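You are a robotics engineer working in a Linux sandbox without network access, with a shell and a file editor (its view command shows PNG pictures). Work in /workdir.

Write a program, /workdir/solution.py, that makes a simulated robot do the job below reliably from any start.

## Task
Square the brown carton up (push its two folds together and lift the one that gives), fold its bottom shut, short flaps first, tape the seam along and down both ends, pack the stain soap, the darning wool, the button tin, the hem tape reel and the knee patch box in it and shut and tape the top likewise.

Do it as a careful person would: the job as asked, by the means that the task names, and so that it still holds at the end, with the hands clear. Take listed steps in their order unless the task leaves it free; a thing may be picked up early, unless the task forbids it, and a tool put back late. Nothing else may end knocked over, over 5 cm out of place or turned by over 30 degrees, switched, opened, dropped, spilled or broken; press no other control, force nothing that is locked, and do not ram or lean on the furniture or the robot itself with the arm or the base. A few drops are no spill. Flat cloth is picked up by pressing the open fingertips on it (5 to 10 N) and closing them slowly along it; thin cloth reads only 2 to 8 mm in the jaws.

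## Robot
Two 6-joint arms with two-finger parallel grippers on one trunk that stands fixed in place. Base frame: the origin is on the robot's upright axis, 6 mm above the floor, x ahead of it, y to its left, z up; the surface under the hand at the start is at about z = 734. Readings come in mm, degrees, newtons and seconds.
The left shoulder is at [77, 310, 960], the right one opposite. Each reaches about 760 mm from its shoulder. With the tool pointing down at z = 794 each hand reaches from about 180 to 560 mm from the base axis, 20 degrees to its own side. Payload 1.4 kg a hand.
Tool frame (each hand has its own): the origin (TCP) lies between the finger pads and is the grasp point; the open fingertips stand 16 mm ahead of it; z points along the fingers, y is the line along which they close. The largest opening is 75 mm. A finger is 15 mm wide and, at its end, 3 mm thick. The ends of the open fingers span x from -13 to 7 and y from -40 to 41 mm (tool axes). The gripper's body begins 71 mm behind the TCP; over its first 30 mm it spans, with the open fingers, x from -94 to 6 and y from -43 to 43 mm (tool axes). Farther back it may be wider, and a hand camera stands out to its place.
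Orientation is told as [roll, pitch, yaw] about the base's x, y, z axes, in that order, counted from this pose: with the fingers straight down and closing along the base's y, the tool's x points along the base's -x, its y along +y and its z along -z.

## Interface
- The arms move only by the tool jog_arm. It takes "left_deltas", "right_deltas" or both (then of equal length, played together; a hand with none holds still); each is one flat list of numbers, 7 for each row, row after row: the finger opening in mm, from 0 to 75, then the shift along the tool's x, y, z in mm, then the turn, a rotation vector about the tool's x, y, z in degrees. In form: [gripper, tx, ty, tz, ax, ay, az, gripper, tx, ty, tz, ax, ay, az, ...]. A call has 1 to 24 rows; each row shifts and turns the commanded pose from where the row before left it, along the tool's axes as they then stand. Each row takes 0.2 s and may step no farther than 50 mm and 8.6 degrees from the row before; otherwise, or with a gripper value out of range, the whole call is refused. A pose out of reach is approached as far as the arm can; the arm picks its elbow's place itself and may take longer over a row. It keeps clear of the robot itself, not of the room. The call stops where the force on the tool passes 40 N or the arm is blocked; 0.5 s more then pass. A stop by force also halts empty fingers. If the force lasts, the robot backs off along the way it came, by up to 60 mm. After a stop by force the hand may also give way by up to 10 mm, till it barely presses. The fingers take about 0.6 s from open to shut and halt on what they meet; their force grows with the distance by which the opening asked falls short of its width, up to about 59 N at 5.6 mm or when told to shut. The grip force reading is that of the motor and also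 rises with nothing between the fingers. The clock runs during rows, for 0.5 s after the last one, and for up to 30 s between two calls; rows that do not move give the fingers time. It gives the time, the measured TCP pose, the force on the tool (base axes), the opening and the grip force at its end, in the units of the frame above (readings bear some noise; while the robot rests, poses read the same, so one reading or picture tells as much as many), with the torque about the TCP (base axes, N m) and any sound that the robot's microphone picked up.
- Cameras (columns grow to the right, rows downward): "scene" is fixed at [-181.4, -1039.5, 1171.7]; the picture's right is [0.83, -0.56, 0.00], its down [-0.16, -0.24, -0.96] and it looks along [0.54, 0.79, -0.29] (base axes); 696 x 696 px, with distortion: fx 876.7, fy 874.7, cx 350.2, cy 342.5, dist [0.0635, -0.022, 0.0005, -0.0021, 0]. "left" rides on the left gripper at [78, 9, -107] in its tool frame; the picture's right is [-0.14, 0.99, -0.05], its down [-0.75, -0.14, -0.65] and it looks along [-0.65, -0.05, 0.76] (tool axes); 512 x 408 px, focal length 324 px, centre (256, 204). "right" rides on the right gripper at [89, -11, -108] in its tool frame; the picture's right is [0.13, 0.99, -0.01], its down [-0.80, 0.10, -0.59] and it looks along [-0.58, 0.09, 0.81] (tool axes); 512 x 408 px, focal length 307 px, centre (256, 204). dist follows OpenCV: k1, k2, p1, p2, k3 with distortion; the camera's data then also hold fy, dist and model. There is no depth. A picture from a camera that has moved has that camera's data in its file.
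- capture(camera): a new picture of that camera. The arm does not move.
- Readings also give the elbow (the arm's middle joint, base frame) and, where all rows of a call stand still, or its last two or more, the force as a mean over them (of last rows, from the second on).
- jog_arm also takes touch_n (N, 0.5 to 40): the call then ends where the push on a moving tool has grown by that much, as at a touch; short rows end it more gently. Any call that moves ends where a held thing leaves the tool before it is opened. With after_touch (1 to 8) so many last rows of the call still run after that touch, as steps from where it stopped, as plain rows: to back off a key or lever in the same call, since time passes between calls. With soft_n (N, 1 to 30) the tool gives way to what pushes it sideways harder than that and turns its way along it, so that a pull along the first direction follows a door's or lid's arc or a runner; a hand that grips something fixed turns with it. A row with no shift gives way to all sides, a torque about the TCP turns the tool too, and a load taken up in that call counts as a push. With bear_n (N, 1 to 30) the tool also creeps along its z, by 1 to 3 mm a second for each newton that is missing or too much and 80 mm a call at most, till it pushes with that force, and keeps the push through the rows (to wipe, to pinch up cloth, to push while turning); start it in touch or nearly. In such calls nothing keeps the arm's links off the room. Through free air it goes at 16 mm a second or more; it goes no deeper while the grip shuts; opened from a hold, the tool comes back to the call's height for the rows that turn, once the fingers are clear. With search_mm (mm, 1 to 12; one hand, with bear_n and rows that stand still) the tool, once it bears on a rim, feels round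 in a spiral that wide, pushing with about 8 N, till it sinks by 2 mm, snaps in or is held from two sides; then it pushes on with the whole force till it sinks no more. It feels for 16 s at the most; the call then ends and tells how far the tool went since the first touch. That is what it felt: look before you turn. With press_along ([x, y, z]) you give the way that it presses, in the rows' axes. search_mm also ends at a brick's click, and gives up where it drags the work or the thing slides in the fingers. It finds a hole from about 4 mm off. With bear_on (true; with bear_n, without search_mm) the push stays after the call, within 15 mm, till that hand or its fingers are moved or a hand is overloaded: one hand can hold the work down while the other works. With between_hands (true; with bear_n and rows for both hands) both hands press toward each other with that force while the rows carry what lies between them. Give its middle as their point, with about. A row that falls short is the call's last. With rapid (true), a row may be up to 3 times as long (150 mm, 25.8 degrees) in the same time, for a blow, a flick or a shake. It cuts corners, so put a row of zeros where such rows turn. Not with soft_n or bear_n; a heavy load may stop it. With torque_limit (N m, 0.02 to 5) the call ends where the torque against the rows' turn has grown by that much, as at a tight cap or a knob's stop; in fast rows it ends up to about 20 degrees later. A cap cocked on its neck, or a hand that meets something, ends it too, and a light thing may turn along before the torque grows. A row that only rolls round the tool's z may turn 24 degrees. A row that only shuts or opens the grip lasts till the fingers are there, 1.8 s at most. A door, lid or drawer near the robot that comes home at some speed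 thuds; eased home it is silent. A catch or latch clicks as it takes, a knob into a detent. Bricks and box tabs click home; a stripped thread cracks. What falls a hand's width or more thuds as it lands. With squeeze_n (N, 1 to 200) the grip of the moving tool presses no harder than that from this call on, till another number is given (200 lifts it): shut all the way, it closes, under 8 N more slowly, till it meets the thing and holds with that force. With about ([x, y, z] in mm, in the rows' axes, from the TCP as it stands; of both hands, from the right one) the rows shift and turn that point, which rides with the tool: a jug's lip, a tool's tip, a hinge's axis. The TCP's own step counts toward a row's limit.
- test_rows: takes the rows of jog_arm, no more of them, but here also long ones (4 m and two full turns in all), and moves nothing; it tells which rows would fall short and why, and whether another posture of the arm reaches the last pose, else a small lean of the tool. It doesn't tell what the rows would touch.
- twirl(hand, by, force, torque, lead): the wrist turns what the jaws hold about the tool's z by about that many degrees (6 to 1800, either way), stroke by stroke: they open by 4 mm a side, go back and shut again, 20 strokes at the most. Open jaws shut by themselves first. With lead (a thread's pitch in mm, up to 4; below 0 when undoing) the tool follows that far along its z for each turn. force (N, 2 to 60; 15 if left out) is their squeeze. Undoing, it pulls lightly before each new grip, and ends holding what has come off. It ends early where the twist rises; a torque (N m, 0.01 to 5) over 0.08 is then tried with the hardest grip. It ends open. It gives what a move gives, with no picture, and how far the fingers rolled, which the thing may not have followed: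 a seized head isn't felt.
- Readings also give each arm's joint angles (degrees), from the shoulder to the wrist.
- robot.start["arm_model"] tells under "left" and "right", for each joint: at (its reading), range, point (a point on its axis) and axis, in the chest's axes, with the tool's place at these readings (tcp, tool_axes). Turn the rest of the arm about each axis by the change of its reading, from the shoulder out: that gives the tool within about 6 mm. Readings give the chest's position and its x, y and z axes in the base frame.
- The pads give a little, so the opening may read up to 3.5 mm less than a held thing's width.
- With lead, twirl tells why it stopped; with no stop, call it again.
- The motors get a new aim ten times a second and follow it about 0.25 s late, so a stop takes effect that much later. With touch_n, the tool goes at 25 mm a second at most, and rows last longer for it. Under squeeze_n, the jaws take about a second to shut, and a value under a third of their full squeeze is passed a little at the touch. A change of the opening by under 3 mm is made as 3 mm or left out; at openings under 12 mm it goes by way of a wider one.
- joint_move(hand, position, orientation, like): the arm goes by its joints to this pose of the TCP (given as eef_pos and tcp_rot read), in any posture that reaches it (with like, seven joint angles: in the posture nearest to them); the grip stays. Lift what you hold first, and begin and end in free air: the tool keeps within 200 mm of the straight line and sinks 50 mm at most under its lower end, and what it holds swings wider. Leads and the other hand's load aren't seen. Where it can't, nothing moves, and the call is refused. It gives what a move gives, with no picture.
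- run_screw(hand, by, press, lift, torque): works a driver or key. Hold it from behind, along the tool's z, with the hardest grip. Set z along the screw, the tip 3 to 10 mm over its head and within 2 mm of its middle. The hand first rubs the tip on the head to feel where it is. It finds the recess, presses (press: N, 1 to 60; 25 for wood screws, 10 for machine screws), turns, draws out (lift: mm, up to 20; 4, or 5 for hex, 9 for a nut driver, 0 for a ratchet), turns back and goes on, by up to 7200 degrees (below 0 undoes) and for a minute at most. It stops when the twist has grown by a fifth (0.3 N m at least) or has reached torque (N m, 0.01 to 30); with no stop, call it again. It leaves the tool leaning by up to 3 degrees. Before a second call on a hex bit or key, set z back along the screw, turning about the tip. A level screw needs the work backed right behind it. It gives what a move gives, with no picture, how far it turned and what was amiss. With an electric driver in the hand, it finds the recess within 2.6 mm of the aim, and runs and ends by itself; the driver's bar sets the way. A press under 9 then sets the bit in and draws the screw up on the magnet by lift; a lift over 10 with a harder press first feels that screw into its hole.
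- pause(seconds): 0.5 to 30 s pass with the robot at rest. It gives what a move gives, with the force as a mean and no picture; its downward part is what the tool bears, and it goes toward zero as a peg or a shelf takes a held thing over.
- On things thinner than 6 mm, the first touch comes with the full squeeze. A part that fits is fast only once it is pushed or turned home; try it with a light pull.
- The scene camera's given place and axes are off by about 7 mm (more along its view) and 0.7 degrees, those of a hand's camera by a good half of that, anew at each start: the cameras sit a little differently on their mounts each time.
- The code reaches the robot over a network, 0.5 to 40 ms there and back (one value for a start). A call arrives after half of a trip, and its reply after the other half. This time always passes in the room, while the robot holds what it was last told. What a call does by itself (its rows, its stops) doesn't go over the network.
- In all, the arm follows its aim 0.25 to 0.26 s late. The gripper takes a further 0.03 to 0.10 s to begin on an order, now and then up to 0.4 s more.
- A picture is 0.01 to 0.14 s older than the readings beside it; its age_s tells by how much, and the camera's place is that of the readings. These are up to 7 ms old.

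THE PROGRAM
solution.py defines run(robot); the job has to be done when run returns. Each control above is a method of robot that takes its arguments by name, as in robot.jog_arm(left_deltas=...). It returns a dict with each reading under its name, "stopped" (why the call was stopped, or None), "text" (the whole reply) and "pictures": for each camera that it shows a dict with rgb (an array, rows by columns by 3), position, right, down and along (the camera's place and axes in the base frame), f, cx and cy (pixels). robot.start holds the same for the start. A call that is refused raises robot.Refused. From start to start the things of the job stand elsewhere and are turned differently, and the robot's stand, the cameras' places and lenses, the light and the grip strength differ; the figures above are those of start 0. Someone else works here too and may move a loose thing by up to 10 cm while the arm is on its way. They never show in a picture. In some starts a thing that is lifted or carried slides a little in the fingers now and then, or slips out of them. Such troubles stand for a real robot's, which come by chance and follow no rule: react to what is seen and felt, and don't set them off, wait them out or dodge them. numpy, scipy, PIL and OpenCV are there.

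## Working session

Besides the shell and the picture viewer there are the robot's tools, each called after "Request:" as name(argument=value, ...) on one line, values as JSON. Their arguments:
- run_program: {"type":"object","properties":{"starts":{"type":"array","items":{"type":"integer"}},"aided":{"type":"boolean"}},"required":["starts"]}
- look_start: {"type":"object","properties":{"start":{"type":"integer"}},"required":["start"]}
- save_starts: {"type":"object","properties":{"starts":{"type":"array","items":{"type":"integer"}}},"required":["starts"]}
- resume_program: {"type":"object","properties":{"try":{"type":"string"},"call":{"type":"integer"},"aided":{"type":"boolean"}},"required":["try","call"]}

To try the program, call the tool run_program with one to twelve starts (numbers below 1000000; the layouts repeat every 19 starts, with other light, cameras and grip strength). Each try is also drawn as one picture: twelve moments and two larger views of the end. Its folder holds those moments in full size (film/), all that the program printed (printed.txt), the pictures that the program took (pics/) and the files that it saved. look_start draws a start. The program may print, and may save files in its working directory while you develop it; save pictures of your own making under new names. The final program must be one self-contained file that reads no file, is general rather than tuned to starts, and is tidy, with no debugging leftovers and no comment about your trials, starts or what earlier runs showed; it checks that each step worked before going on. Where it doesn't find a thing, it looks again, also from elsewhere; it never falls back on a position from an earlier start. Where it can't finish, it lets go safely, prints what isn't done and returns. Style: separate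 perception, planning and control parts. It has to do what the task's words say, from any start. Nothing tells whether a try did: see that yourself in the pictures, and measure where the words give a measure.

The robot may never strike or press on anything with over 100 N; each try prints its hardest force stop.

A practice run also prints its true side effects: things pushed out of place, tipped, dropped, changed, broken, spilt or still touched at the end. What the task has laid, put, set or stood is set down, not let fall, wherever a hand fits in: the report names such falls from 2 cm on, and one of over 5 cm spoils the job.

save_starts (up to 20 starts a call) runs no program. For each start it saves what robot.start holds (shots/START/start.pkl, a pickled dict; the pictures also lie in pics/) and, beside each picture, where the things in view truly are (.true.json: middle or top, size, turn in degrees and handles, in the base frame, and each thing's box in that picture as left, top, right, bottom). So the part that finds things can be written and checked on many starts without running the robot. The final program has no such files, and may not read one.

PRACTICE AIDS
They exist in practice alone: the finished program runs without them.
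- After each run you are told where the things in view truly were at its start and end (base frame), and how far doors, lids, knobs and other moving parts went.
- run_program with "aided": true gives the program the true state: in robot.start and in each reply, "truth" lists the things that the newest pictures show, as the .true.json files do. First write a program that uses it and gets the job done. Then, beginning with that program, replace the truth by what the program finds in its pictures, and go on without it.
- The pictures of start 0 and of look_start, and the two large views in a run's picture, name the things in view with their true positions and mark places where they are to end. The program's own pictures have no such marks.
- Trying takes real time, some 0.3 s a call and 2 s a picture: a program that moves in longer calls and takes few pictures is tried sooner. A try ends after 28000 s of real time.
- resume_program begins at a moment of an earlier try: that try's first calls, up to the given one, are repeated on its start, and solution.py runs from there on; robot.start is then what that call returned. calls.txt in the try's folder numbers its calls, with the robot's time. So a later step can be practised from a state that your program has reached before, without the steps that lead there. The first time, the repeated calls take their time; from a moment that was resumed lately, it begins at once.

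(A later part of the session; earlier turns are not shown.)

```bash
cd /workdir && cat src/82_things* src/90_job*
```

```text
# ============================================================== control: taking and laying down

def steadying(arm):
    """The level push that makes up for what the tool lacks of its aim."""
    return at_most(arm.spring(arm.miss * (1 - Z)), 2) * (1 - Z)


def take(bench, thing, pick):
    """Centre the open fingers over a thing by the hand's own camera, bring them down round it, grip and lift."""
    arm, closing = bench.arms[pick.hand], axis(pick.way[0], 'y') * (1 - Z)
    bench.go(arm.hand, pick.way[-1], pick.opening)
    off = place(bench.glance(thing, arm.hand).pose @ pick.grip) - place(thing.pose @ pick.grip)
    way = shift(.8 * closing * (closing @ off)) @ pick.way
    bench.move(arm.hand, way[-2:0:-1], pace=8, rest=1)
    bench.move(arm.hand, push=steadying(arm), rows=2)
    bench.move(arm.hand, way[0], pace=6, rest=1)
    bench.move(arm.hand, push=at_most(arm.push + arm.spring(arm.miss), 3), rows=2)
    if arm.miss[2] < -9 or norm(arm.miss[:2]) > 10:
        raise Trouble(f'the fingers did not get round the {thing.name}')
    bench.move(arm.hand, opening=0, push=0 * Z, rows=4, rest=4, squeeze_n=thing.squeeze)
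    if abs(arm.gap - thing.width) > 7:
        bench.move(arm.hand, opening=pick.opening, rows=3)
        raise Trouble(f'the fingers missed the {thing.name}')
    arm.held = thing.moved(shift(place(inv(arm.pose) @ arm.aim) * (1 - Y)) @ inv(pick.grip))
    for share in (.5, 1):
        arm.weight = share * thing.weight
        bench.move(arm.hand, between(*way[:2], share / 4), rows=2)
    bench.move(arm.hand, way[1:])


def lay_down(bench, arm, way, opening):
    """Follow the way backward till the held thing bears on what lies under it, let go and come out again."""
    bench.go(arm.hand, way[-1])
    bench.move(arm.hand, way[-2:0:-1], pace=8)
    steady = steadying(arm)
    bench.move(arm.hand, way[0], push=steady, pace=5)
    arm.weight = 0
    bench.move(arm.hand, push=steady - 3.5 * Z, rows=3, rest=1)
    if arm.miss[2] < -18:
        arm.weight = arm.held.weight
        bench.move(arm.hand, way[1:], push=0 * Z)
        raise Trouble(f'the {arm.held.name} met something on its way down')
    bench.scene.things[arm.held.name] = arm.held.moved(level(arm.load.pose))
    bench.move(arm.hand, shift(-arm.miss * Z) @ way[0], push=steady, rows=2)
    arm.held = None
    bench.move(arm.hand, opening=opening, rows=1, rest=4)
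    bench.move(arm.hand, way[1:], push=0 * Z, pace=8)


def put_back(bench, arm):
    """Lay what a hand holds where it was taken from."""
    for _ in range(3):
        if arm.held:
            try:
                bench.check_grip(arm)
                lay_down(bench, arm, plan_putting_back(bench.scene, arm.hand, arm.held), wide_opening(arm.held))
            except Trouble as trouble:
                print(f'Setback: {trouble}.')
                bench.back_off()


# ============================================================== control: taping

def roll_along(bench, skew, course, bias):
    """Lead the gun's roller along a course; the bias makes up for what drags it off its way."""
    right, lid = bench.right, bench.scene.carton.lid
    axes = lid[:3, :3]
    for roll in course:
        outward = Z if roll.up > 5 else X * np.sign(roll.along)
        drawing = 0 if roll.draw is None else 2.3 * vec(cos(roll.draw), 0, sin(roll.draw))
        bench.move('right', gun_at(lid, roll, skew) @ inv(right.held.pose),
                   push=axes @ (drawing - roll.press * outward) + bias, pace=5, rows=2)
        miss = axes.T @ right.miss
        if roll.press:
            miss -= outward * (miss @ outward)
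        bias = at_most(.85 * bias + .6 * right.spring(axes @ miss), 3)
    return bias


def hold_the_long_flaps(bench):
    carton = bench.scene.carton
    tool, opening = plan_straddle(bench.scene)
    angles = np.linspace(min(carton.upper[1], carton.upper[3]), 90, 6)
    shut = carton.folded(range(4), 90)
    bench.approach(shut, left=(tool(angles[0], 25), min(opening(angles[0]) + 15, 75)))
    bench.move('left', tool(angles[0]), pace=6)
    if norm(bench.left.miss) > 22:
        raise Trouble('the fingers did not get onto the long flaps')
    bench.move('left', tool(angles[1:]), opening(angles[1:]), fading(-Z, 3, 6, 9, 12, 14), pace=4, rows=3)
    bench.move('left', push=-19 * Z, rows=3)
    if bench.left.miss[2] < -30:
        raise Trouble('the long flaps do not lie flat')
    bench.scene.carton, bench.scene.doubts = shut, []


def draw_the_tape(bench):
    """Up the far end, along the seam and down the near end, while the left hand holds the flaps."""
    scene, left, right = bench.scene, bench.left, bench.right
    lid = scene.carton.lid
    bench.go('right', gun_at(lid, READY, plan_skew(scene, inv(right.held.pose))[0]) @ inv(right.held.pose))
    bench.check_grip(right)
    skew = plan_skew(scene, inv(right.held.pose))[0]
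    right.point = apply(right.held.pose, ROLLER)
    bench.heard = ''
    bias = roll_along(bench, skew, UP_FAR_END + ROUND_CORNER, 0 * Z)
    if right.miss[2] > 14:      # the roller has slipped off the corner, so the carton stands nearer
        scene.carton = scene.carton.moved(shift(15 * axis(lid, 'x')) @ scene.carton.pose)
        bias = roll_along(bench, skew, ROUND_CORNER, 0 * Z)
    bias = roll_along(bench, skew, ONTO_LID, bias)
    if 'snap' in bench.heard:
        raise Trouble('the tape parted too soon')
    bench.move('left', push=0 * Z, rows=3)
    bench.move('left', shift(15 * (Z + axis(lid, 'x') - axis(lid, 'y'))) @ left.aim, rows=3)
    bench.move('left', shift(18 * Z) @ beside_seam(lid), 0)
    bench.move('left', beside_seam(lid), pace=5)
    bench.move('left', push=-19 * Z, rows=4)
    bias = roll_along(bench, skew, ALONG_SEAM + DOWN_NEAR_END, bias)
    for roll in CUTTING:
        bias = roll_along(bench, skew, [roll], bias)
        if 'snap' in bench.heard:
            break
    roll_along(bench, skew, [roll._replace(along=142, press=0, draw=None), *AWAY], 0 * Z)
    if 'snap' not in bench.heard:
        raise Trouble('the tape was not heard to part')


def take_the_gun(bench):
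    """Take it where it lies; it is to go back to its first place, unless someone has moved it from there."""
    scene, gun = bench.scene, bench.scene.things[GUN]
    if scene.gun_at_rest is None or apart(gun, scene.gun_at_rest) > 45:
        scene.gun_at_rest = gun
    way = plan_way_up(scene, 'right', gun, gun.pose @ GUN_GRIP)
    take(bench, gun, Pick('right', way, GUN_GRIP, wide_opening(gun)))
    scene.things[GUN] = scene.gun_at_rest


def tape_the_seam(bench):
    """Hold the flaps down, take the gun, tape, and lay the gun back at its place."""
    scene = bench.scene
    hold_the_long_flaps(bench)
    try:
        bench.locate(GUN)
        bench.pursue(take_the_gun)
        draw_the_tape(bench)
    finally:
        scene.doubts = [scene.carton, scene.carton.folded(LONG, SPRUNG_BACK)]
        bench.back_off()
        put_back(bench, bench.right)


# ============================================================== control: packing

def fetch(bench, thing):
    """Take a thing with the right hand; where that would be a strain, have the left one pass it on instead."""
    scene, tilt = bench.scene, stowing_tilt(thing)
    pick = plan_pick(scene, 'right', thing, tilt)
    if pick and (not pick.strained or thing.name in scene.offered):
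        take(bench, thing, pick)
    else:
        scene.offered.add(thing.name)
        pick, way = plan_handing_on(scene, thing, tilt)
        take(bench, thing, pick)
        lay_down(bench, bench.left, way, wide_opening(thing))


def stow(bench):
    """Lay what the right hand holds at its place in the carton."""
    scene, right, name = bench.scene, bench.right, bench.right.held.name
    bench.go('right', plan_stowing(scene, right.held)[-1])
    bench.check_grip(right)
    scene.carton = set_down(bench.glance(scene.carton, 'right', within=18), scene.floor)
    lay_down(bench, right, plan_stowing(scene, right.held), right.held.width + 8)
    with suppress(Trouble):     # the walls may hide it, but it was felt to rest at its place
        bench.locate(name)


def pack(bench, name):
    """Bring one of the goods a step nearer to its place in the carton."""
    if bench.left.held:
        put_back(bench, bench.left)
    elif bench.right.held:
        stow(bench)
    elif not bench.scene.packed(bench.locate(name)):
        fetch(bench, bench.scene.things[name])


def take_stock(bench):
    """Find the carton anew, and the goods that lie outside it."""
    bench.watch()
    held = [arm.held.name for arm in bench.arms.values() if arm.held]
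    for name in GOODS:
        if name not in held and not bench.scene.holds(bench.scene.things[name]):
            with suppress(Trouble):
                bench.locate(name)
# ============================================================== the job

def square_up(bench):
    bench.until(lambda carton: carton.corner > 77, open_the_carton, tries=7)
    bench.until(lambda carton: carton.pose[2, 2] > .9, stand_the_carton_up)


def bring_to(bench, x, y, yaw):
    def there(carton):
        return norm(place(carton.pose)[:2] - (x, y)) < 22 and abs(wrap(heading(carton.pose) - yaw, 180)) < 8
    bench.until(there, slide_the_carton, x, y, yaw)


def line_up_for_taping(bench):
    """Slide the carton to where the gun gets along its seam; after each try, a little more skew will do."""
    for least in (2, 1, -1, -3, -5, -7):
        if plan_skew(bench.scene)[1] > least:
            return
        bench.attempt(slide_the_carton, *plan_taping_place(bench.scene))
    raise Trouble('the carton does not stand where it can be taped')


def fold_shut(bench):
    scene = bench.scene
    for _ in range(3):
        for k in SHORT:
            bring_to(bench, *scene.sideways)
            bench.until(lambda carton, k=k: carton.upper[k] > 60, fold_a_short_flap, k)
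        for k in reversed(SHORT):
            bring_to(bench, *scene.sideways)
            bench.attempt(crease_a_short_flap, k)
            bench.until(lambda carton, k=k: carton.upper[k] > 80, crease_a_short_flap, k)
        line_up_for_taping(bench)
        for k in LONG:
            bench.until(lambda carton, k=k: carton.upper[k] > 17, break_a_long_crease, k)
        bench.attempt(fold_the_long_flaps)
        if min(scene.carton.upper) > 35:
            return
    raise Trouble('the long flaps do not fold')


def tape(bench):
    for _ in range(3):
        drawn = bench.attempt(tape_the_seam)
        if bench.right.held:
            raise Trouble('the gun could not be laid down')
        if drawn and bench.scene.carton.taped:
            return
    raise Trouble('the tape does not hold')


def turn_over(bench):
    scene = bench.scene
    bench.until(lambda carton: carton.pose[2, 2] < -.9, turn_the_carton_over)
    scene.carton = scene.carton.other_end()


def pack_all(bench):
    scene = bench.scene
    bring_to(bench, *scene.sideways)
    for name in GOODS:
        for content_with in 6 * [scene.packed] + 8 * [scene.holds]:
            try:
                bench.pursue(pack, name)
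            except Trouble as trouble:
                print(f'Setback: {trouble}.')
                take_stock(bench)
            if content_with(scene.things[name]) and not (bench.left.held or bench.right.held):
                break
        else:
            raise Trouble(f'the {name} is not in the carton')
    bench.watch()


STEPS = (('find the things', Bench.survey), ('square the carton up', square_up),
         ('fold the bottom shut', fold_shut), ('tape the bottom', tape), ('turn the carton over', turn_over),
         ('pack the goods', pack_all), ('fold the top shut', fold_shut), ('tape the top', tape))


def run(robot):
    bench = Bench(robot)
    for k, (_, step) in enumerate(STEPS):
        try:
            step(bench)
        except Trouble as trouble:
            print(f"Not done: {', '.join(what for what, _ in STEPS[k:])} ({trouble}).")
            bench.back_off()
            for arm in bench.arms.values():
                put_back(bench, arm)
            break
    else:
        print('The carton is packed and sealed.')
    for hand in HANDS:
        with suppress(Trouble):
            bench.park(hand)
```

```bash
cd /workdir && cat src/00_head* src/10_arm* src/20_things*
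```

```text
"""Square, close, tape, pack and seal a carton with a two-armed robot.

Units are mm, degrees and newtons. Poses are 4 x 4 matrices in the base frame;
most functions also take stacks of them.
"""
from collections import namedtuple
from contextlib import suppress
from dataclasses import dataclass, replace
from functools import cache, cached_property, partial
from itertools import compress, product

import cv2
import numpy as np
from scipy.spatial.transform import Rotation

# ============================================================== geometry

X, Y, Z = np.eye(3)
inv = np.linalg.inv


def vec(*parts):
    return np.stack(np.broadcast_arrays(*parts), -1).astype(float)


def norm(v):
    return np.linalg.norm(v, axis=-1)


def unit(v):
    return v / norm(v)[..., None]


def cos(angle):
    return np.cos(np.radians(angle))


def sin(angle):
    return np.sin(np.radians(angle))


def atan2(y, x):
    return np.degrees(np.arctan2(y, x))


def acos(x):
    return np.degrees(np.arccos(np.clip(x, -1, 1)))


def wrap(angle, period=360):
    return (angle + period / 2) % period - period / 2


def shift(*v):
    """Pose that shifts by a vector, or by x, y, z."""
    v = np.asarray(v[0], float) if len(v) == 1 else vec(*v)
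    pose = np.tile(np.eye(4), v.shape[:-1] + (1, 1))
    pose[..., :3, 3] = v
    return pose


def turn(axis, angle):
    """Pose that turns about the axis 'x', 'y' or 'z'."""
    i, j = {'x': (1, 2), 'y': (2, 0), 'z': (0, 1)}[axis]
    pose = np.tile(np.eye(4), np.shape(angle) + (1, 1))
    pose[..., i, i] = pose[..., j, j] = cos(angle)
    pose[..., j, i] = sin(angle)
    pose[..., i, j] = -pose[..., j, i]
    return pose


def spin(rotvec):
    """Pose that turns by a rotation vector."""
    rotvec = np.array(rotvec, float)
    pose = np.tile(np.eye(4), rotvec.shape[:-1] + (1, 1))
    axes = Rotation.from_rotvec(rotvec.reshape(-1, 3), degrees=True).as_matrix()
    pose[..., :3, :3] = axes.reshape(rotvec.shape + (3,))
    return pose


def rotvec_of(pose):
    axes = np.array(pose[..., :3, :3]).reshape(-1, 3, 3)
    return Rotation.from_matrix(axes).as_rotvec(degrees=True).reshape(pose.shape[:-2] + (3,))


def frame(origin, z, x):
    """Pose with its z along z and its x as near to x as can be."""
    origin, z, x = np.broadcast_arrays(origin, z, x)
    z = unit(z)
    y = unit(np.cross(z, x))
    pose = shift(origin)
    pose[..., :3, :3] = np.stack([np.cross(y, z), y, z], -1)
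    return pose


def place(pose):
    return pose[..., :3, 3]


def axis(pose, name):
    return pose[..., :3, 'xyz'.index(name)]


def heading(pose):
    return atan2(pose[..., 1, 0], pose[..., 0, 0])


def apply(pose, points):
    """One point, or rows of points, carried from the pose's frame into the outer one."""
    points = np.asarray(points, float)
    if points.ndim == 1:
        return pose[..., :3, :3] @ points + place(pose)
    return points @ np.swapaxes(pose[..., :3, :3], -1, -2) + pose[..., None, :3, 3]


def between(a, b, s):
    """Poses at the fractions s of the straight way from a to b."""
    s = np.asarray(s, float)[..., None]
    return shift(s * (place(b) - place(a))) @ a @ spin(s * rotvec_of(inv(a) @ b))


def level(pose, height=None):
    """The pose without its lean, at its own height or another."""
    return shift(*place(pose)[:2], pose[2, 3] if height is None else height) @ turn('z', heading(pose))


def over(value, limit):
    return np.maximum(value - limit, 0)


def at_most(v, size):
    return v * size / max(norm(v), size)


Block = namedtuple('Block', 'pose half paint drum', defaults=(None, False))
CORNERS = np.array(list(product((-1, 1), repeat=3)))


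def corners_of(blocks):
    return np.concatenate([apply(block.pose, CORNERS * block.half) for block in blocks], -2)


def block_distance(points, blocks):
    """Signed distance from each point to the nearest block; a drum is round about its z."""
    x, y, z = np.ascontiguousarray(np.moveaxis(points, -1, 0), np.float32)
    nearest = np.full(x.shape, np.inf, np.float32)
    for pose, half, _, drum in blocks:
        back = np.moveaxis(np.float32(inv(pose)), (-2, -1), (0, 1))[..., None]
        u, v, w = (np.abs(a * x + b * y + c * z + d) for a, b, c, d in back[:3])
        if drum:
            u, v = np.sqrt(u * u + v * v), 0 * v
        u, v, w = u - float(half[0]), v - float(half[1]), w - float(half[2])
        outside = np.sqrt(over(u, 0)**2 + over(v, 0)**2 + over(w, 0)**2)
        nearest = np.minimum(nearest, outside + np.minimum(np.maximum(np.maximum(u, v), w), 0))
    return nearest


def best_of(score, spread, start=0, rounds=8, count=120):
    """Parameters with the highest score, and that score, by a narrowing random search."""
    rng = np.random.default_rng(0)
    spread = np.array(spread, float)
    kept = np.atleast_2d(start + 0 * spread)
    for k in range(rounds):
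        size = count * (3 if k == 0 else 1)
        trials = kept[rng.integers(len(kept), size=size)] + rng.normal(size=(size, len(spread))) * spread * .62**k
        trials = np.r_[kept, trials]
        scores = score(trials)
        kept = trials[np.argsort(-scores)[:rounds + 1 - k]]
    return kept[0], scores.max()


class Trouble(Exception):
    """A step that could not be done."""
# ============================================================== model: arms

HANDS = ('left', 'right')
OTHER = {'left': 'right', 'right': 'left'}
MOUNTED = {'left': vec(60, 300, 960), 'right': vec(60, -300, 960)}
SHOULDER, ZERO = dict(MOUNTED), {hand: np.zeros(6) for hand in HANDS}       # set by the calibration
LINKS = (((0, 0, 0), 'z'), ((20, 0, 0), 'y'), ((0, 0, 264), 'y'),
         ((245, 0, 60), 'y'), ((74, 0, 0), 'z'), ((0, 0, 0), 'x'))
FLANGE = shift(166.3, 0, -44) @ turn('y', 90)
LOWEST = vec(-140, -88, -66, -88, -88, -118)
HIGHEST = vec(140, 118, 85, 88, 88, 118)
STIFFNESS = np.radians(vec(80, 80, 80, 10, 10, 10))    # N m for each degree of lag
FRICTION = vec(.45, .45, .45, 1.05, 1, .85)            # lag that overcomes a joint's friction
DRAG = vec(.13, .13, .12, .4, .2, 0)                   # more of that lag for each N m of load
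FLEX = vec(0, .03, .02, .35, .25, .3)                  # unread bending, degrees for each N m
PLAY = vec(.18, .15, .15, .06, .18, 0)                 # unread backlash
TIP = vec(-6, 0, 16)                                   # shut fingertips, in the tool frame
BODY = [Block(shift(-28, 0, 660), vec(200, 447, 200)), Block(shift(-40, 0, 1300), vec(60, 40, 500)),
        *(Block(shift(foot - 40 * Z), vec(55, 55, 100), drum=True) for foot in MOUNTED.values())]


def chain(hand, q):
    """Poses of the six joints and of the tool."""
    poses = [shift(SHOULDER[hand])]
    for k, (offset, name) in enumerate(LINKS):
        poses.append(poses[-1] @ shift(offset) @ turn(name, q[..., k] + ZERO[hand][k]))
    return poses[1:] + [poses[-1] @ FLANGE]


def forward(hand, q):
    return chain(hand, q)[-1]


def inverse(hand, tool):
    """Joint angles with the elbow up; beyond reach the elbow is past its range."""
    wrist = tool @ inv(FLANGE)
    w = place(wrist) - SHOULDER[hand]
    q1 = atan2(w[..., 1], w[..., 0])
    m = turn('z', -q1) @ wrist
    pitch = atan2(-m[..., 2, 0], m[..., 0, 0])
    q5 = 90 - acos(m[..., 1, 0])
    q6 = atan2(-m[..., 1, 2], m[..., 1, 1])
    out = norm(w[..., :2]) - 20 - 74 * cos(pitch)
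    up = w[..., 2] + 74 * sin(pitch)
    upper, fore, span = 264, np.hypot(245, 60), np.hypot(out, up)
    q2 = 90 - atan2(up, out) - acos((upper**2 + span**2 - fore**2) / (2 * upper * span))
    q3 = 90 + atan2(60, 245) - acos((upper**2 + fore**2 - span**2) / (2 * upper * fore))
    q3 = q3 - np.maximum(span - upper - fore, 0)
    return vec(q1, q2, q3, pitch - q2 - q3, q5, q6) - ZERO[hand]


def told_tool(hand, q):
    """The tool's pose as the robot reckons it, without the calibration."""
    return shift(MOUNTED[hand] - SHOULDER[hand]) @ forward(hand, q - ZERO[hand])


def told_joints(hand, tool):
    return inverse(hand, shift(SHOULDER[hand] - MOUNTED[hand]) @ tool) + ZERO[hand]


def joint_room(q):
    return np.minimum(q - LOWEST, HIGHEST - q).min(-1)


def levers(poses, point):
    """Joint torques (6 x 3, N m) of unit forces at a point."""
    return np.stack([np.cross(axis(pose, name), point - place(pose))
                     for pose, (_, name) in zip(poses, LINKS)], -2) / 1000


def gravity(poses):
    """Joint torques of the arm's own weight."""
    at = [place(pose) for pose in poses]
    weights = (((at[1] + at[2]) / 2, 12.8), ((at[2] + at[3]) / 2, 8.8), (at[4], 4.4),
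               (apply(poses[5], (40, 0, 0)), 3.9), (apply(poses[6], (-30, 0, -90)), 6.9))
    return -sum(weight * levers(poses, point)[..., 2] * (np.arange(6) <= link)
                for link, (point, weight) in enumerate(weights, 1))


def true_joints(hand, read, lag):
    """Joint angles of the links, given those of the motors and their lag behind the command."""
    torque = gravity(chain(hand, read)) - STIFFNESS * lag
    return read + FLEX * torque + PLAY * np.tanh(torque / vec(.2, .2, .2, .05, .05, .05))


def hand_balls(hand, opening):
    """Balls (x, y, z, radius) that cover a hand and its camera, in the tool frame."""
    finger = [(-3, 1, 11, 4), (-7, 3, -15, 8), (-14, 5, -38, 13), (-10, 5, -60, 14), (-42, 5, -58, 14)]
    balls = [(x, side * (opening / 2 + y), z, r) for side in (1, -1) for x, y, z, r in finger]
    balls += [(x, y, -80, 12) for x in (-84, -58, -31, -4) for y in (-33, 0, 33)]
    balls += [(x, 0, x / 6 - 132, 8) for x in (5, 23, 41, 59)]
    balls += [(-44, 0, -120, 32), (-44, 0, -166, 36), (89, 8 if hand == 'left' else -8, -116, 19)]
    return np.array(balls, float)


def arm_balls(hand, q, carried):
    """Centres and radii of balls that cover the arm and the balls that its tool carries."""
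    poses = chain(hand, q)
    shoulder, elbow, wrist = (place(pose) for pose in poses[1:4])
    motor = apply(poses[4], [(0, 0, 46), (21, 0, 75), (-21, 0, 75), (0, 21, 75), (0, -21, 75)])
    links = [*(wrist + s * (elbow - wrist) for s in (0, .25, .5, .75, 1)), .6 * elbow + .4 * shoulder]
    centres = np.concatenate([apply(poses[6], carried[:, :3]), motor, np.stack(links, -2)], -2)
    return centres, np.r_[carried[:, 3], 33, 14, 14, 14, 14, 40, 38, 38, 45, 55, 45]
# ============================================================== model: things

LENGTH, WIDTH, HEIGHT, FLAP, BOARD = 220, 150, 101.4, 75, 3.5
SHORT, LONG = (0, 2), (1, 3)
CARTON, GUN, TRAY = 'carton', 'tape gun', 'tray'


@dataclass(frozen=True)
class Carton:
    """Frame at the middle of the walls, x along the long ones, z toward the end being worked on.

    Walls 0 to 3 face +x, +y, -x, -y. A flap's angle is 0 in line with its wall and 90 when shut.
    """
    pose: np.ndarray
    corner: float = 90.0
    upper: tuple = (0, 0, 0, 0)
    lower: tuple = (0, 0, 0, 0)
    taped: bool = False
    name = CARTON

    def wall(self, k):
        """Frame in the middle of a wall: y outward, z as the carton's."""
        side = WIDTH / 2 * vec(cos(self.corner), sin(self.corner), 0)
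        own = shift(side) if k % 2 else shift(LENGTH / 2, 0, 0) @ turn('z', self.corner - 180)
        return self.pose @ turn('z', 180 * (k // 2)) @ own @ shift(0, BOARD / 2, 0)

    def flap(self, k, angle=None, lower=False):
        """Frame on the middle of a flap's crease: y out of its outer face, z toward its free edge."""
        if angle is None:
            angle = (self.lower if lower else self.upper)[k]
        rise = HEIGHT / 2 - (0 if k % 2 else 4)
        return self.wall(k) @ turn('y', 180 * lower) @ shift(0, 0, rise) @ turn('x', angle)

    def wall_block(self, k):
        half = vec(LENGTH, BOARD, HEIGHT) / 2 if k % 2 else vec(WIDTH, BOARD, HEIGHT - 8) / 2
        return Block(self.wall(k), half, 'card')

    def flap_block(self, k, angle=None, lower=False):
        return Block(self.flap(k, angle, lower) @ shift(0, 0, FLAP / 2),
                     vec((LENGTH if k % 2 else WIDTH) / 2 - 3, BOARD / 2, FLAP / 2), 'card')

    def blocks(self, without=()):
        return ([self.wall_block(k) for k in range(4)]
                + [self.flap_block(k, lower=True) for k in range(4)]
                + [self.flap_block(k) for k in range(4) if k not in without])

    def folded(self, flaps, angle):
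        return replace(self, upper=tuple(angle if k in flaps else a for k, a in enumerate(self.upper)))

    @property
    def shut(self):
        """Only tape keeps the long flaps this far down."""
        return min(self.upper[k] for k in LONG) > 78

    def moved(self, pose):
        return replace(self, pose=pose)

    def other_end(self):
        """The same carton, told from its other end."""
        def mirrored(angles):
            return angles[2], angles[1], angles[0], angles[3]
        return Carton(self.pose @ turn('y', 180), 180 - self.corner, mirrored(self.lower), mirrored(self.upper))

    @property
    def left_fold(self):
        """While it lies on its side: frame under the left fold, x to the right fold, z up."""
        along, up = LENGTH / 2 + WIDTH / 2 * cos(self.corner), BOARD + WIDTH / 2 * sin(self.corner)
        return self.pose @ turn('x', -90) @ shift(-along, 0, -up)

    def lying(self, left_fold, corner):
        carton = replace(self, pose=np.eye(4), corner=corner)
        return carton.moved(left_fold @ inv(carton.left_fold))

    @property
    def lid(self):
        """Frame on the middle of the shut long flaps, x along the seam toward the robot."""
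        return self.pose @ shift(0, 0, (HEIGHT + BOARD) / 2) @ turn('z', 180 * (self.pose[..., 0, 0] > 0))


# The tape gun lies on its side: x runs from the handle to the roller, z up.
HANDLE, ROLL, ROLLER = vec(-93.5, -17.2, 0), vec(38.5, 7.5, 0), vec(141.5, -50.5, 0)
ROLLER_RADIUS = 12
GOODS = ('stain soap', 'darning wool', 'button tin', 'hem tape reel', 'knee patch box')
SHAPES = {
    GUN: [Block(shift(HANDLE), vec(60, 9.5, 16), 'red'), Block(shift(ROLL), vec(54, 54, 23), 'tape', True),
          Block(shift(ROLL), vec(37, 37, 24), 'red', True), Block(shift(ROLLER), vec(12, 12, 26), None, True),
          Block(shift(118, -32, 0), vec(20, 14, 29))],
    TRAY: [Block(np.eye(4), vec(145, 95, 3), 'wood')],
    'stain soap': [Block(np.eye(4), vec(75, 45, 28) / 2, 'yellow')],
    'darning wool': [Block(np.eye(4), vec(80, 50, 40) / 2, 'purple')],
    'button tin': [Block(np.eye(4), vec(54, 54, 27) / 2, 'teal', True)],
    'hem tape reel': [Block(np.eye(4), vec(50, 50, 28) / 2, 'white', True)],
    'knee patch box': [Block(np.eye(4), vec(70, 45, 22) / 2, 'green')],
}


@dataclass(frozen=True)
class Thing:
    """A rigid thing; the goods are gripped across their y. A tipped box lies on its long side."""
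    name: str
    pose: np.ndarray
    tipped: bool = False

    @property
    def shape(self):
        return [block._replace(half=block.half[[0, 2, 1]]) if self.tipped else block for block in SHAPES[self.name]]

    @property
    def half(self):
        return np.max([block.half for block in self.shape], 0)

    @property
    def handle(self):
        return place(self.shape[0].pose)

    @property
    def round(self):
        return self.shape[0].drum

    @property
    def width(self):
        return 2 * self.shape[0].half[1]

    @property
    def weight(self):
        return 4.4 if self.name == GUN else .5

    @property
    def squeeze(self):
        return 200 if self.name == GUN else 22

    def moved(self, pose):
        return replace(self, pose=pose)

    def blocks(self):
        return [block._replace(pose=self.pose @ block.pose) for block in self.shape]

    def balls(self):
        """Balls that roughly fill the thing."""
        balls = []
        for pose, half, _, drum in self.blocks():
            radius = min(half.min(), 14)
            ring = np.arange(0, 360, 60)
            spots = np.r_[vec(cos(ring), sin(ring), 1), vec(sin(ring), cos(ring), -1)] if drum else CORNERS
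            centres = apply(pose, np.unique((spots * (half - radius) / 2).round() * 2, axis=0))
            balls += [(*centre, radius) for centre in centres]
        return np.array(balls)


class Scene:
    """Where everything is believed to be, and where the work is done."""

    def __init__(self, floor, carton, things, palette=None):
        self.floor, self.carton, self.things, self.palette = floor, carton, things, palette
        self.doubts = []        # other ways in which the carton may stand, till it is seen again
        self.gun_at_rest = None
        self.offered = set()    # goods that the left hand has been asked to pass on
        far = max(570, corners_of(carton.blocks())[:, 0].max()) + 70
        self.backdrop = Block(shift(far, 0, floor) @ turn('y', 25) @ shift(200, 0, 0), vec(200, 900, 330))
        tray_side = corners_of(things[TRAY].blocks())[:, 1].min()
        line = min(tray_side - 110, -170)
        self.sideways = 425, min(tray_side - 150, -195), -85
        self.upturned = 445, line, -13

    def blocks(self, without=None):
        """All but the carton."""
        bodies = [thing for name, thing in self.things.items() if name != without] + self.doubts
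        return [self.backdrop] + [block for body in bodies for block in body.blocks()]

    def screens(self, without=CARTON):
        """The solid parts that may hide something from a camera."""
        return [block for body in (self.carton, *self.things.values()) for block in body.blocks()
                if block.paint and body.name not in (without, TRAY)]

    def standing(self, carton, x, y, yaw):
        """The carton upright on the table at that place."""
        carton = carton.moved(shift(x, y, 0) @ turn('z', yaw))
        return carton.moved(shift(0, 0, self.floor - corners_of(carton.blocks())[:, 2].min()) @ carton.pose)

    def resting(self, thing):
        """The thing level on the table, or on the tray, the carton's bottom or packed goods if it is over them."""
        def within(body, half):
            return (np.abs(apply(inv(level(body.pose)), place(thing.pose)))[:2] < half[:2]).all()

        tray = self.things[TRAY]
        rise = 2 * max(tray.half[2] * within(tray, tray.half), BOARD * within(self.carton, vec(LENGTH, WIDTH) / 2))
        tops = [other.pose[2, 3] + other.half[2] for other in self.things.values()
                if other.name != thing.name and self.holds(other) and within(other, other.half + 14)]
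        return thing.moved(level(thing.pose, max([self.floor + rise, *tops]) + thing.half[2]))

    def holds(self, thing):
        return (np.abs(apply(inv(self.carton.pose), place(thing.pose))) < vec(LENGTH, WIDTH, HEIGHT) / 2).all()

    def packed(self, thing):
        """Whether it lies in the carton where the short flaps pass it."""
        balls = thing.balls()
        flaps = [self.carton.flap_block(k, angle) for k in SHORT for angle in range(80, 141, 5)]
        return self.holds(thing) and (block_distance(balls[:, :3], flaps) > balls[:, 3] - 4).all()
```

```bash
cd /workdir && cat src/50_paths* src/70_control* src/75_bench*
```

```text
# ============================================================== planning: free paths

@dataclass
class Space:
    """What one arm has to keep clear of."""
    hand: str
    carried: np.ndarray
    floor: float
    blocks: list
    other: tuple = None

    def besides(self, blocks):
        return replace(self, blocks=self.blocks + blocks)

    def clearance(self, q):
        centres, radii = arm_balls(self.hand, q, self.carried)
        gap = np.minimum(centres[..., 2] - self.floor, block_distance(centres, BODY + self.blocks))
        if self.other is not None:
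            there, size = self.other
            squares = (centres**2).sum(-1)[..., None] + (there**2).sum(-1)[..., None, :]
            apart = np.sqrt(np.abs(squares - 2 * centres @ np.swapaxes(there, -1, -2))) - size
            gap = np.minimum(gap, apart.min(-1) - 30)
        wrist_ahead = 264 * sin(q[..., 1]) + 252 * cos(q[..., 1] + q[..., 2] - 14) + 74 * cos(q[..., 1:4].sum(-1))
        return np.minimum((gap - radii).min(-1), wrist_ahead - 40)

    def ease(self, tools, enough=15):
        """The lesser of the joints' room (degrees) and the clearance (mm) at each tool pose."""
        q = inverse(self.hand, tools)
        return np.minimum(np.minimum(joint_room(q) - 3, self.clearance(q)), enough)

    def least(self, *tools, enough=12):
        """For each trial, along the first axis, the least ease of all its poses."""
        return np.min([self.ease(poses, enough).reshape(len(poses), -1).min(1) for poses in tools], 0)


def free_path(space, start, goal, wanted=25):
    """Joint angles at the corners of a clear path, by two growing trees."""
    reach = vec(8, 8, 7, 5, 4, 3)
    ends = space.clearance(np.array([start, goal])) - 2

    def clear(a, b):
        q = np.linspace(a, b, int(norm((b - a) * reach) / 10) + 2)
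        need = np.minimum(ends[0] + .12 * norm((q - start) * reach), ends[1] + .12 * norm((q - goal) * reach))
        return (space.clearance(q) >= np.minimum(need, wanted)).all()

    def straighten(path):
        kept, k = [path[0]], 0
        while k < len(path) - 1:
            k = next((j for j in range(len(path) - 1, k + 1, -1) if clear(path[k], path[j])), k + 1)
            kept.append(path[k])
        return kept

    if clear(start, goal):
        return [start, goal]
    rng = np.random.default_rng(0)
    trees = ([[start]], [[goal]])
    for k in range(600):
        target = start + rng.random() * (goal - start) + rng.normal(size=6) * min(8 + k / 4, 45)
        target = np.clip(target, LOWEST + 6, HIGHEST - 6)
        branch = min(trees[k % 2], key=lambda b: norm((b[-1] - target) * reach))
        step = target - branch[-1]
        new = branch[-1] + step * min(1, rng.uniform(40, 200) / norm(step * reach))
        if not clear(branch[-1], new):
            continue
        trees[k % 2].append(branch + [new])
        facing = min(trees[1 - k % 2], key=lambda b: norm((b[-1] - new) * reach))
        if clear(new, facing[-1]):
            path = straighten(branch + [new] + facing[::-1])
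            path = [q for a, b in zip(path, path[1:]) for q in np.linspace(a, b, 4, endpoint=False)] + path[-1:]
            return straighten(path[::-1])[::1 if k % 2 else -1]
    if wanted > 10:
        return free_path(space, start, goal, wanted / 2)
    raise Trouble(f'the {space.hand} arm has no clear way')
# ============================================================== control: arms

def told_pose(picture):
    return frame(picture['position'], picture['along'], picture['right'])


class Arm:
    """One soft arm: its calibration, where it is meant to be and what was last commanded."""

    def __init__(self, hand, reading):
        self.hand = hand
        SHOULDER[hand], ZERO[hand] = MOUNTED[hand], np.zeros(6)
        self.sag = np.zeros(6)          # lag of the joints that is left over in free air
        self.opening = 75.0
        self.push = np.zeros(3)         # force that the tool is to exert at its working point
        self.point = TIP
        self.held = None                # the thing that it carries, in the tool frame
        self.weight = 0.0
        self.pinching = False
        self.note(reading)
        self.restart(self.read_pose)
        self.told_mount = self.mount = inv(self.read_pose) @ told_pose(reading['pictures'][hand])

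    def note(self, reading):
        side = 1 if self.hand == 'right' else -1
        q = reading[f'{self.hand}_joint angles']
        self.read = vec(side * q[0], q[1], q[3] - 90, q[4], side * (90 - q[5]), side * q[6])
        roll, pitch, yaw = reading[f'{self.hand}_tcp_rot']
        self.read_pose = (shift(reading[f'{self.hand}_eef_pos']) @ turn('z', yaw) @ turn('y', pitch)
                          @ turn('x', roll) @ turn('y', 180))
        self.gap = reading[f'{self.hand}_opening']
        self.told = dict(position=place(self.read_pose).tolist(), orientation=[roll, pitch, yaw], like=list(q))

    @property
    def lag(self):
        return told_joints(self.hand, self.command) - self.read

    @property
    def joints(self):
        return true_joints(self.hand, self.read, self.lag)

    @property
    def pose(self):
        return forward(self.hand, self.joints)

    @property
    def force(self):
        """Force exerted at the working point, from the joints' lag."""
        poses = chain(self.hand, self.read)
        doubt = FRICTION + DRAG * np.abs(gravity(poses))
        per_newton = levers(poses, apply(poses[6], self.point)) / (STIFFNESS * doubt)[:, None]
        return np.linalg.lstsq(per_newton, (self.lag - self.slack - self.sag) / doubt, rcond=None)[0]

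    @property
    def emptied(self):
        """Whether the fingers have shut where the held thing was."""
        return self.held is not None and self.gap < self.held.width - 8

    @property
    def load(self):
        """The held thing in the base frame."""
        return self.held.moved(self.pose @ self.held.pose)

    @property
    def tip(self):
        return apply(self.pose, self.point)

    @property
    def miss(self):
        """What the working point lacks of its aim."""
        return apply(self.aim, self.point) - self.tip

    def spring(self, way):
        """The force that moves the working point this way against the arm's softness."""
        lever = levers(chain(self.hand, self.joints), self.tip)
        return np.linalg.solve(lever.T @ (lever * np.radians(1000) / STIFFNESS[:, None]), way)

    def balls(self, opening):
        own = hand_balls(self.hand, opening)
        return own if self.held is None else np.r_[own, self.held.balls()]

    def correct(self, errors):
        q = inverse(self.hand, self.aim)
        SHOULDER[self.hand], ZERO[self.hand] = MOUNTED[self.hand] + shoulder_error(errors), errors[:6]
        self.aim, self.mount = forward(self.hand, q), remount(self.mount, errors)

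    def learn_sag(self):
        if self.held is None and not self.push.any():
            self.sag = self.sag + .1 * np.clip(self.lag - self.slack - self.sag, -.5, .5)

    def row(self, aim, opening, push):
        """The row that brings the tool to aim, leading it by friction, load and the wanted push."""
        q = inverse(self.hand, aim)
        poses = chain(self.hand, q)
        torque = levers(poses, apply(aim, self.point)) @ push
        if self.held is not None:
            torque += levers(poses, place(aim @ self.held.pose)) @ Z * self.weight
        friction = FRICTION + DRAG * np.abs(gravity(poses) - torque)
        self.slack = np.clip(self.slack + 3 * (q - inverse(self.hand, self.aim)), -friction, friction)
        lead = self.slack + self.sag + torque / STIFFNESS
        motors = 2 * q - true_joints(self.hand, q, lead) + lead
        command = told_tool(self.hand, np.clip(motors, LOWEST + .5, HIGHEST - .5))
        step = inv(self.command) @ command
        step = between(np.eye(4), step, 1 / max(1, norm(place(step)) / 49, norm(rotvec_of(step)) / 8.4))
        self.aim, self.opening, self.push, self.command = aim, opening, push, self.command @ step
        return [float(x) for x in (opening, *place(step), *rotvec_of(step))]

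    def restart_aim(self):
        """Take the place where the tool is for its aim."""
        self.aim, self.push = self.pose, at_most(self.force, 10)

    def restart(self, command):
        self.command, self.slack, self.push = command, np.zeros(6), np.zeros(3)
        self.aim = self.pose


Move = namedtuple('Move', 'poses opening push', defaults=(None, None, None))


class Motion:
    """Plays tool paths on the robot."""

    def __init__(self, robot):
        self.robot = robot
        self.arms = {hand: Arm(hand, robot.start) for hand in HANDS}
        self.heard = ''
        for hand in HANDS:
            self.restart(hand)

    def restart(self, hand):
        """Rows count from a command that cannot be read, so set it to the pose in which the arm stands."""
        arm = self.arms[hand]
        command = arm.read_pose
        with suppress(self.robot.Refused):
            self.note(self.robot.joint_move(hand=hand, **arm.told))
        arm.restart(command)

    def note(self, reply):
        self.heard += reply['text'].partition('heard')[2]
        for arm in self.arms.values():
            arm.note(reply)

    def wait(self, seconds):
        self.note(self.robot.pause(seconds=seconds))

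    def play(self, moves, pace=10, rows=1, rest=0, **options):
        """Lead each hand through its Move's poses, pace mm a row, in at least so many rows a stretch."""
        tracks = {}
        stretches = max(1 if m.poses is None else len(np.reshape(m.poses, (-1, 4, 4))) for m in moves.values())
        for hand, move in moves.items():
            arm = self.arms[hand]
            now = (arm.aim, arm.opening, arm.push)
            goals = [old if new is None else new for old, new in zip(now, move)]
            tracks[hand] = [np.concatenate([[old], np.broadcast_to(new, (stretches, *np.shape(old)))])
                            for old, new in zip(now, goals)]
        steps = []
        for k in range(stretches):
            changes = [inv(poses[k]) @ poses[k + 1] for poses, _, _ in tracks.values()]
            count = int(np.ceil(max(rows, *(max(norm(place(c)) / pace, norm(rotvec_of(c)) / min(pace / 3, 5.5))
                                            for c in changes))))
            for s in np.arange(1, count + 1) / count:
                steps.append({hand: (between(poses[k], poses[k + 1], s), (1 - s) * gaps[k] + s * gaps[k + 1],
                                     (1 - s) * pushes[k] + s * pushes[k + 1])
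                              for hand, (poses, gaps, pushes) in tracks.items()})
        for hand in moves:
            if joint_room(inverse(hand, np.array([step[hand][0] for step in steps]))).min() < -2:
                raise Trouble(f'the {hand} arm cannot reach')
        steps += steps[-1:] * rest
        for first in range(0, len(steps), 24):
            self.send({hand: [x for step in steps[first:first + 24] for x in self.arms[hand].row(*step[hand])]
                       for hand in moves}, options)

    def send(self, rows, options):
        try:
            reply = self.robot.jog_arm(**options, **{f'{hand}_deltas': rows[hand] for hand in rows})
            self.note(reply)
        except self.robot.Refused as refusal:
            reply = dict(stopped=refusal, text='')
        short = [self.arms[hand] for hand in rows if 'out of reach' in reply['text']]
        if reply['stopped'] or any(norm(arm.miss) > 22 for arm in short):
            for hand in HANDS:
                self.restart(hand)
            raise Trouble(f"a move was cut short ({reply['stopped'] or 'out of reach'})")
        for arm in short:
            wanted = arm.aim, arm.push
            self.restart(arm.hand)
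            arm.aim, arm.push = wanted
        if any(arm.emptied for arm in self.arms.values()):
            raise Trouble('a thing slipped out of the fingers')

    def other_arm(self, hand):
        other = self.arms[OTHER[hand]]
        return arm_balls(other.hand, other.joints, other.balls(other.gap))

    def view(self, hand):
        arm = self.arms[hand]
        picture = self.robot.capture(camera=hand)['pictures'][hand]
        q = true_joints(hand, told_joints(hand, told_pose(picture) @ inv(arm.told_mount)), arm.lag)
        return View(hand, np.uint8(picture['rgb']), picture['f'], vec(picture['cx'], picture['cy']) - .5,
                    q, arm.mount, arm.gap, forward(hand, q) @ arm.mount, self.other_arm(hand))

    def travel(self, space, goal, opening=None):
        """Go through free air to a tool pose; the fingers spread only once they are well on their way."""
        hand, arm = space.hand, self.arms[space.hand]
        pace = 20 if arm.held else 32
        corners = free_path(space, inverse(hand, arm.aim), inverse(hand, goal))
        way = []
        for a, b in zip(corners, corners[1:]):
            fine = forward(hand, np.linspace(a, b, 11))
            changes = inv(fine[:-1]) @ fine[1:]
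            count = int(10.5 * max(norm(place(changes)).max(), 6 * norm(rotvec_of(changes)).max()) / pace) + 4
            speed = np.minimum(np.minimum(np.arange(count), np.arange(count)[::-1]) + 1, 4)
            way += [a + s * (b - a) for s in np.cumsum(speed) / speed.sum()]
        if opening is not None:
            opening = np.minimum(opening, np.interp(np.linspace(0, 1, len(way)), (.4, .8), (arm.opening, 75)))
        self.play({hand: Move(forward(hand, np.array(way)), opening)}, pace=40, rest=1)
        arm.learn_sag()
# ============================================================== control: getting about and looking

VANTAGES = ({'left': (115, 40, 500), 'right': (-135, 48, 420)}, {'left': (140, 55, 420), 'right': (-175, 55, 420)},
            {'left': (90, 35, 420), 'right': (-100, 45, 420)})


class Moved(Trouble):
    """A thing is no longer where a move was planned for."""


class Bench(Motion):
    """Moves the arms round what is known of the scene, and looks to keep that knowledge fresh."""

    def __init__(self, robot):
        super().__init__(robot)
        self.left, self.right = self.arms.values()
        self.scene = None
        self.at_work = ()
        self.wary = True

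    @property
    def carried(self):
        return [block for arm in self.arms.values() if arm.held for block in arm.load.blocks()]

    def space(self, hand, opening=None):
        arm = self.arms[hand]
        if self.scene is None:
            return replace(unseen_space(hand), other=self.other_arm(hand))
        blocks = self.scene.blocks(arm.held and arm.held.name) + self.scene.carton.blocks()
        return Space(hand, arm.balls(arm.gap if opening is None else opening), self.scene.floor, blocks,
                     self.other_arm(hand))

    def make_room(self, hand, poses, margin):
        """Park the other arm if it is idle and in the way of these poses."""
        other = self.arms[OTHER[hand]]
        space, q = replace(self.space(hand), floor=0, blocks=[]), inverse(hand, poses)
        in_the_way = np.any(space.clearance(q) < np.minimum(replace(space, other=None).clearance(q), margin))
        if in_the_way and other.hand not in self.at_work and not other.push.any():
            self.park(other.hand)

    def move(self, hand, poses=None, opening=None, push=None, **timing):
        if poses is not None:
            self.make_room(hand, poses, 18)
        self.play({hand: Move(poses, opening, push)}, **timing)

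    def go(self, hand, goal, opening=None):
        self.make_room(hand, goal, 25)
        self.travel(self.space(hand, opening), goal, opening)

    def park(self, hand):
        self.travel(self.space(hand), forward(hand, PARKED[hand]))

    def back_off(self):
        """Stop pushing, let go of the carton and draw the hands out of whatever they are in."""
        self.at_work = HANDS
        for hand, arm in self.arms.items():
            arm.point, pressing = TIP, arm.push[2] < -12
            if arm.emptied:
                self.scene.things[arm.held.name] = self.scene.resting(arm.load)
                arm.held, arm.weight = None, 0
            if norm(arm.miss) > 12:
                arm.restart_aim()
            with suppress(Trouble):
                if arm.pinching or arm.push.any():
                    self.move(hand, opening=30 if arm.pinching else None, push=0 * Z, rows=4)
                arm.pinching = False
                if self.space(hand).clearance(arm.joints) < 10:
                    direction = Z if arm.held or pressing else unit(.3 * Z - axis(arm.aim, 'z'))
                    self.move(hand, way_out(self.space(hand), arm.aim, direction, (20, 20, 20))[1:], pace=14)
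        self.at_work = ()

    def survey(self):
        """Look at the table from many postures, to calibrate the arms and to find everything."""
        views = []
        for seed in range(3):
            for hand, arm in self.arms.items():
                self.park(OTHER[hand])
                for pose in survey_postures(self.space(hand), arm.mount, arm.joints, 14, seed):
                    self.go(hand, pose, 75)
                    views.append(self.view(hand))
            errors = calibrate(views)
            self.scene = errors and find_scene([view.corrected(errors[view.hand]) for view in views])
            if self.scene:
                for hand, arm in self.arms.items():
                    arm.correct(errors[hand])
                return
        raise Trouble('the things of the job were not found')

    def face(self, hand, target, azimuth, elevation, distance):
        """Turn a hand's camera on the target; a hand that is well placed for it stays where it is."""
        arm = self.arms[hand]
        space = replace(self.space(hand, 75), other=None)
        pose = plan_look(space, arm.mount, target, azimuth, elevation, distance, arm.aim)
        if pose is not arm.aim:
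            self.go(hand, pose, None if arm.held else 75)

    def watch(self):
        """Come clear of the carton and find it anew with both cameras."""
        guesses = self.scene.doubts or [self.scene.carton]
        target, views = place(guesses[0].pose), []
        self.back_off()
        for vantage in VANTAGES:
            for hand in reversed(HANDS):
                self.face(hand, target, *vantage[hand])
            views += [self.view(hand) for hand in HANDS]
            found = find_carton(views, self.scene, guesses, self.carried)
            if found:
                self.scene.carton, self.scene.doubts = found, []
                return found
        raise Trouble('the carton was not found')

    def locate(self, name):
        """Find a thing anew; a camera goes from place to place till it shows it."""
        thing, views = self.scene.things[name], []
        steeper, reach = (22, 32) if self.scene.holds(thing) else (0, 125)
        hand = 'left' if thing.pose[1, 3] > -100 else 'right'
        bearing = atan2(*(SHOULDER[hand] - place(thing.pose))[1::-1])
        for turned, elevation, distance in ((0, 65, 300), (40, 55, 380), (-40, 55, 380)):
            self.face(hand, place(thing.pose), bearing + turned, elevation + steeper, distance)
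            views.append(self.view(hand))
            found = find_thing(views, self.scene, thing, reach)
            if found:
                self.scene.things[name] = found
                return found
        raise Trouble(f'the {name} was not found')

    def glance(self, body, *hands, within=NOTICED):
        """See that a body is still there; a glance that a full look has just proved wrong is not heeded again."""
        wary, self.wary = self.wary, True
        seen = still_there([self.view(hand) for hand in hands], self.scene, body, self.carried) if wary else body
        if not seen or apart(seen, body) > within:
            self.wary = apart(body, self.watch() if body.name == CARTON else self.locate(body.name)) > NOTICED
            raise Moved(f'the {body.name} may have moved')
        return seen

    def check_grip(self, arm):
        """See whether what a hand holds has slid in its fingers."""
        seen = find_held([self.view(arm.hand)], arm.load)
        if seen:
            arm.held = seen.moved(inv(arm.pose) @ seen.pose)

    def approach(self, expected, **goals):
        """Bring hands to poses and openings beside the carton, and see that it is still there."""
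        for hand, (pose, opening) in goals.items():
            self.go(hand, pose, opening)
            self.at_work += (hand,)
        self.glance(self.scene.carton, *HANDS)
        self.scene.doubts = [expected, self.scene.carton]

    def pinch(self, hand):
        self.arms[hand].pinching = True
        self.move(hand, opening=0, rows=4, rest=2, squeeze_n=200)
        if not 1 < self.arms[hand].gap < 12:
            raise Trouble('the fingers missed the flap')

    def unpinch(self, hand, opening):
        self.move(hand, opening=opening, rows=2, rest=1)
        self.arms[hand].pinching = False

    def pursue(self, act, *details):
        """Begin a move anew as long as what it is aimed at turns out to have moved."""
        for _ in range(4):
            with suppress(Moved):
                return act(self, *details)
        raise Trouble('things keep moving')

    def attempt(self, act, *details):
        """Try a move on the carton and look at what came of it; tells whether the move ran to its end."""
        ended = False
        try:
            self.pursue(act, *details)
            ended = True
        except Trouble as trouble:
            print(f'Setback: {trouble}.')
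        self.watch()
        return ended

    def until(self, done, act, *details, tries=3):
        """Repeat a move till the carton is seen to be as wanted."""
        for _ in range(tries):
            if not done(self.scene.carton):
                self.attempt(act, *details)
        if not done(self.scene.carton):
            raise Trouble(f"could not {act.__name__.replace('_', ' ')}")
```

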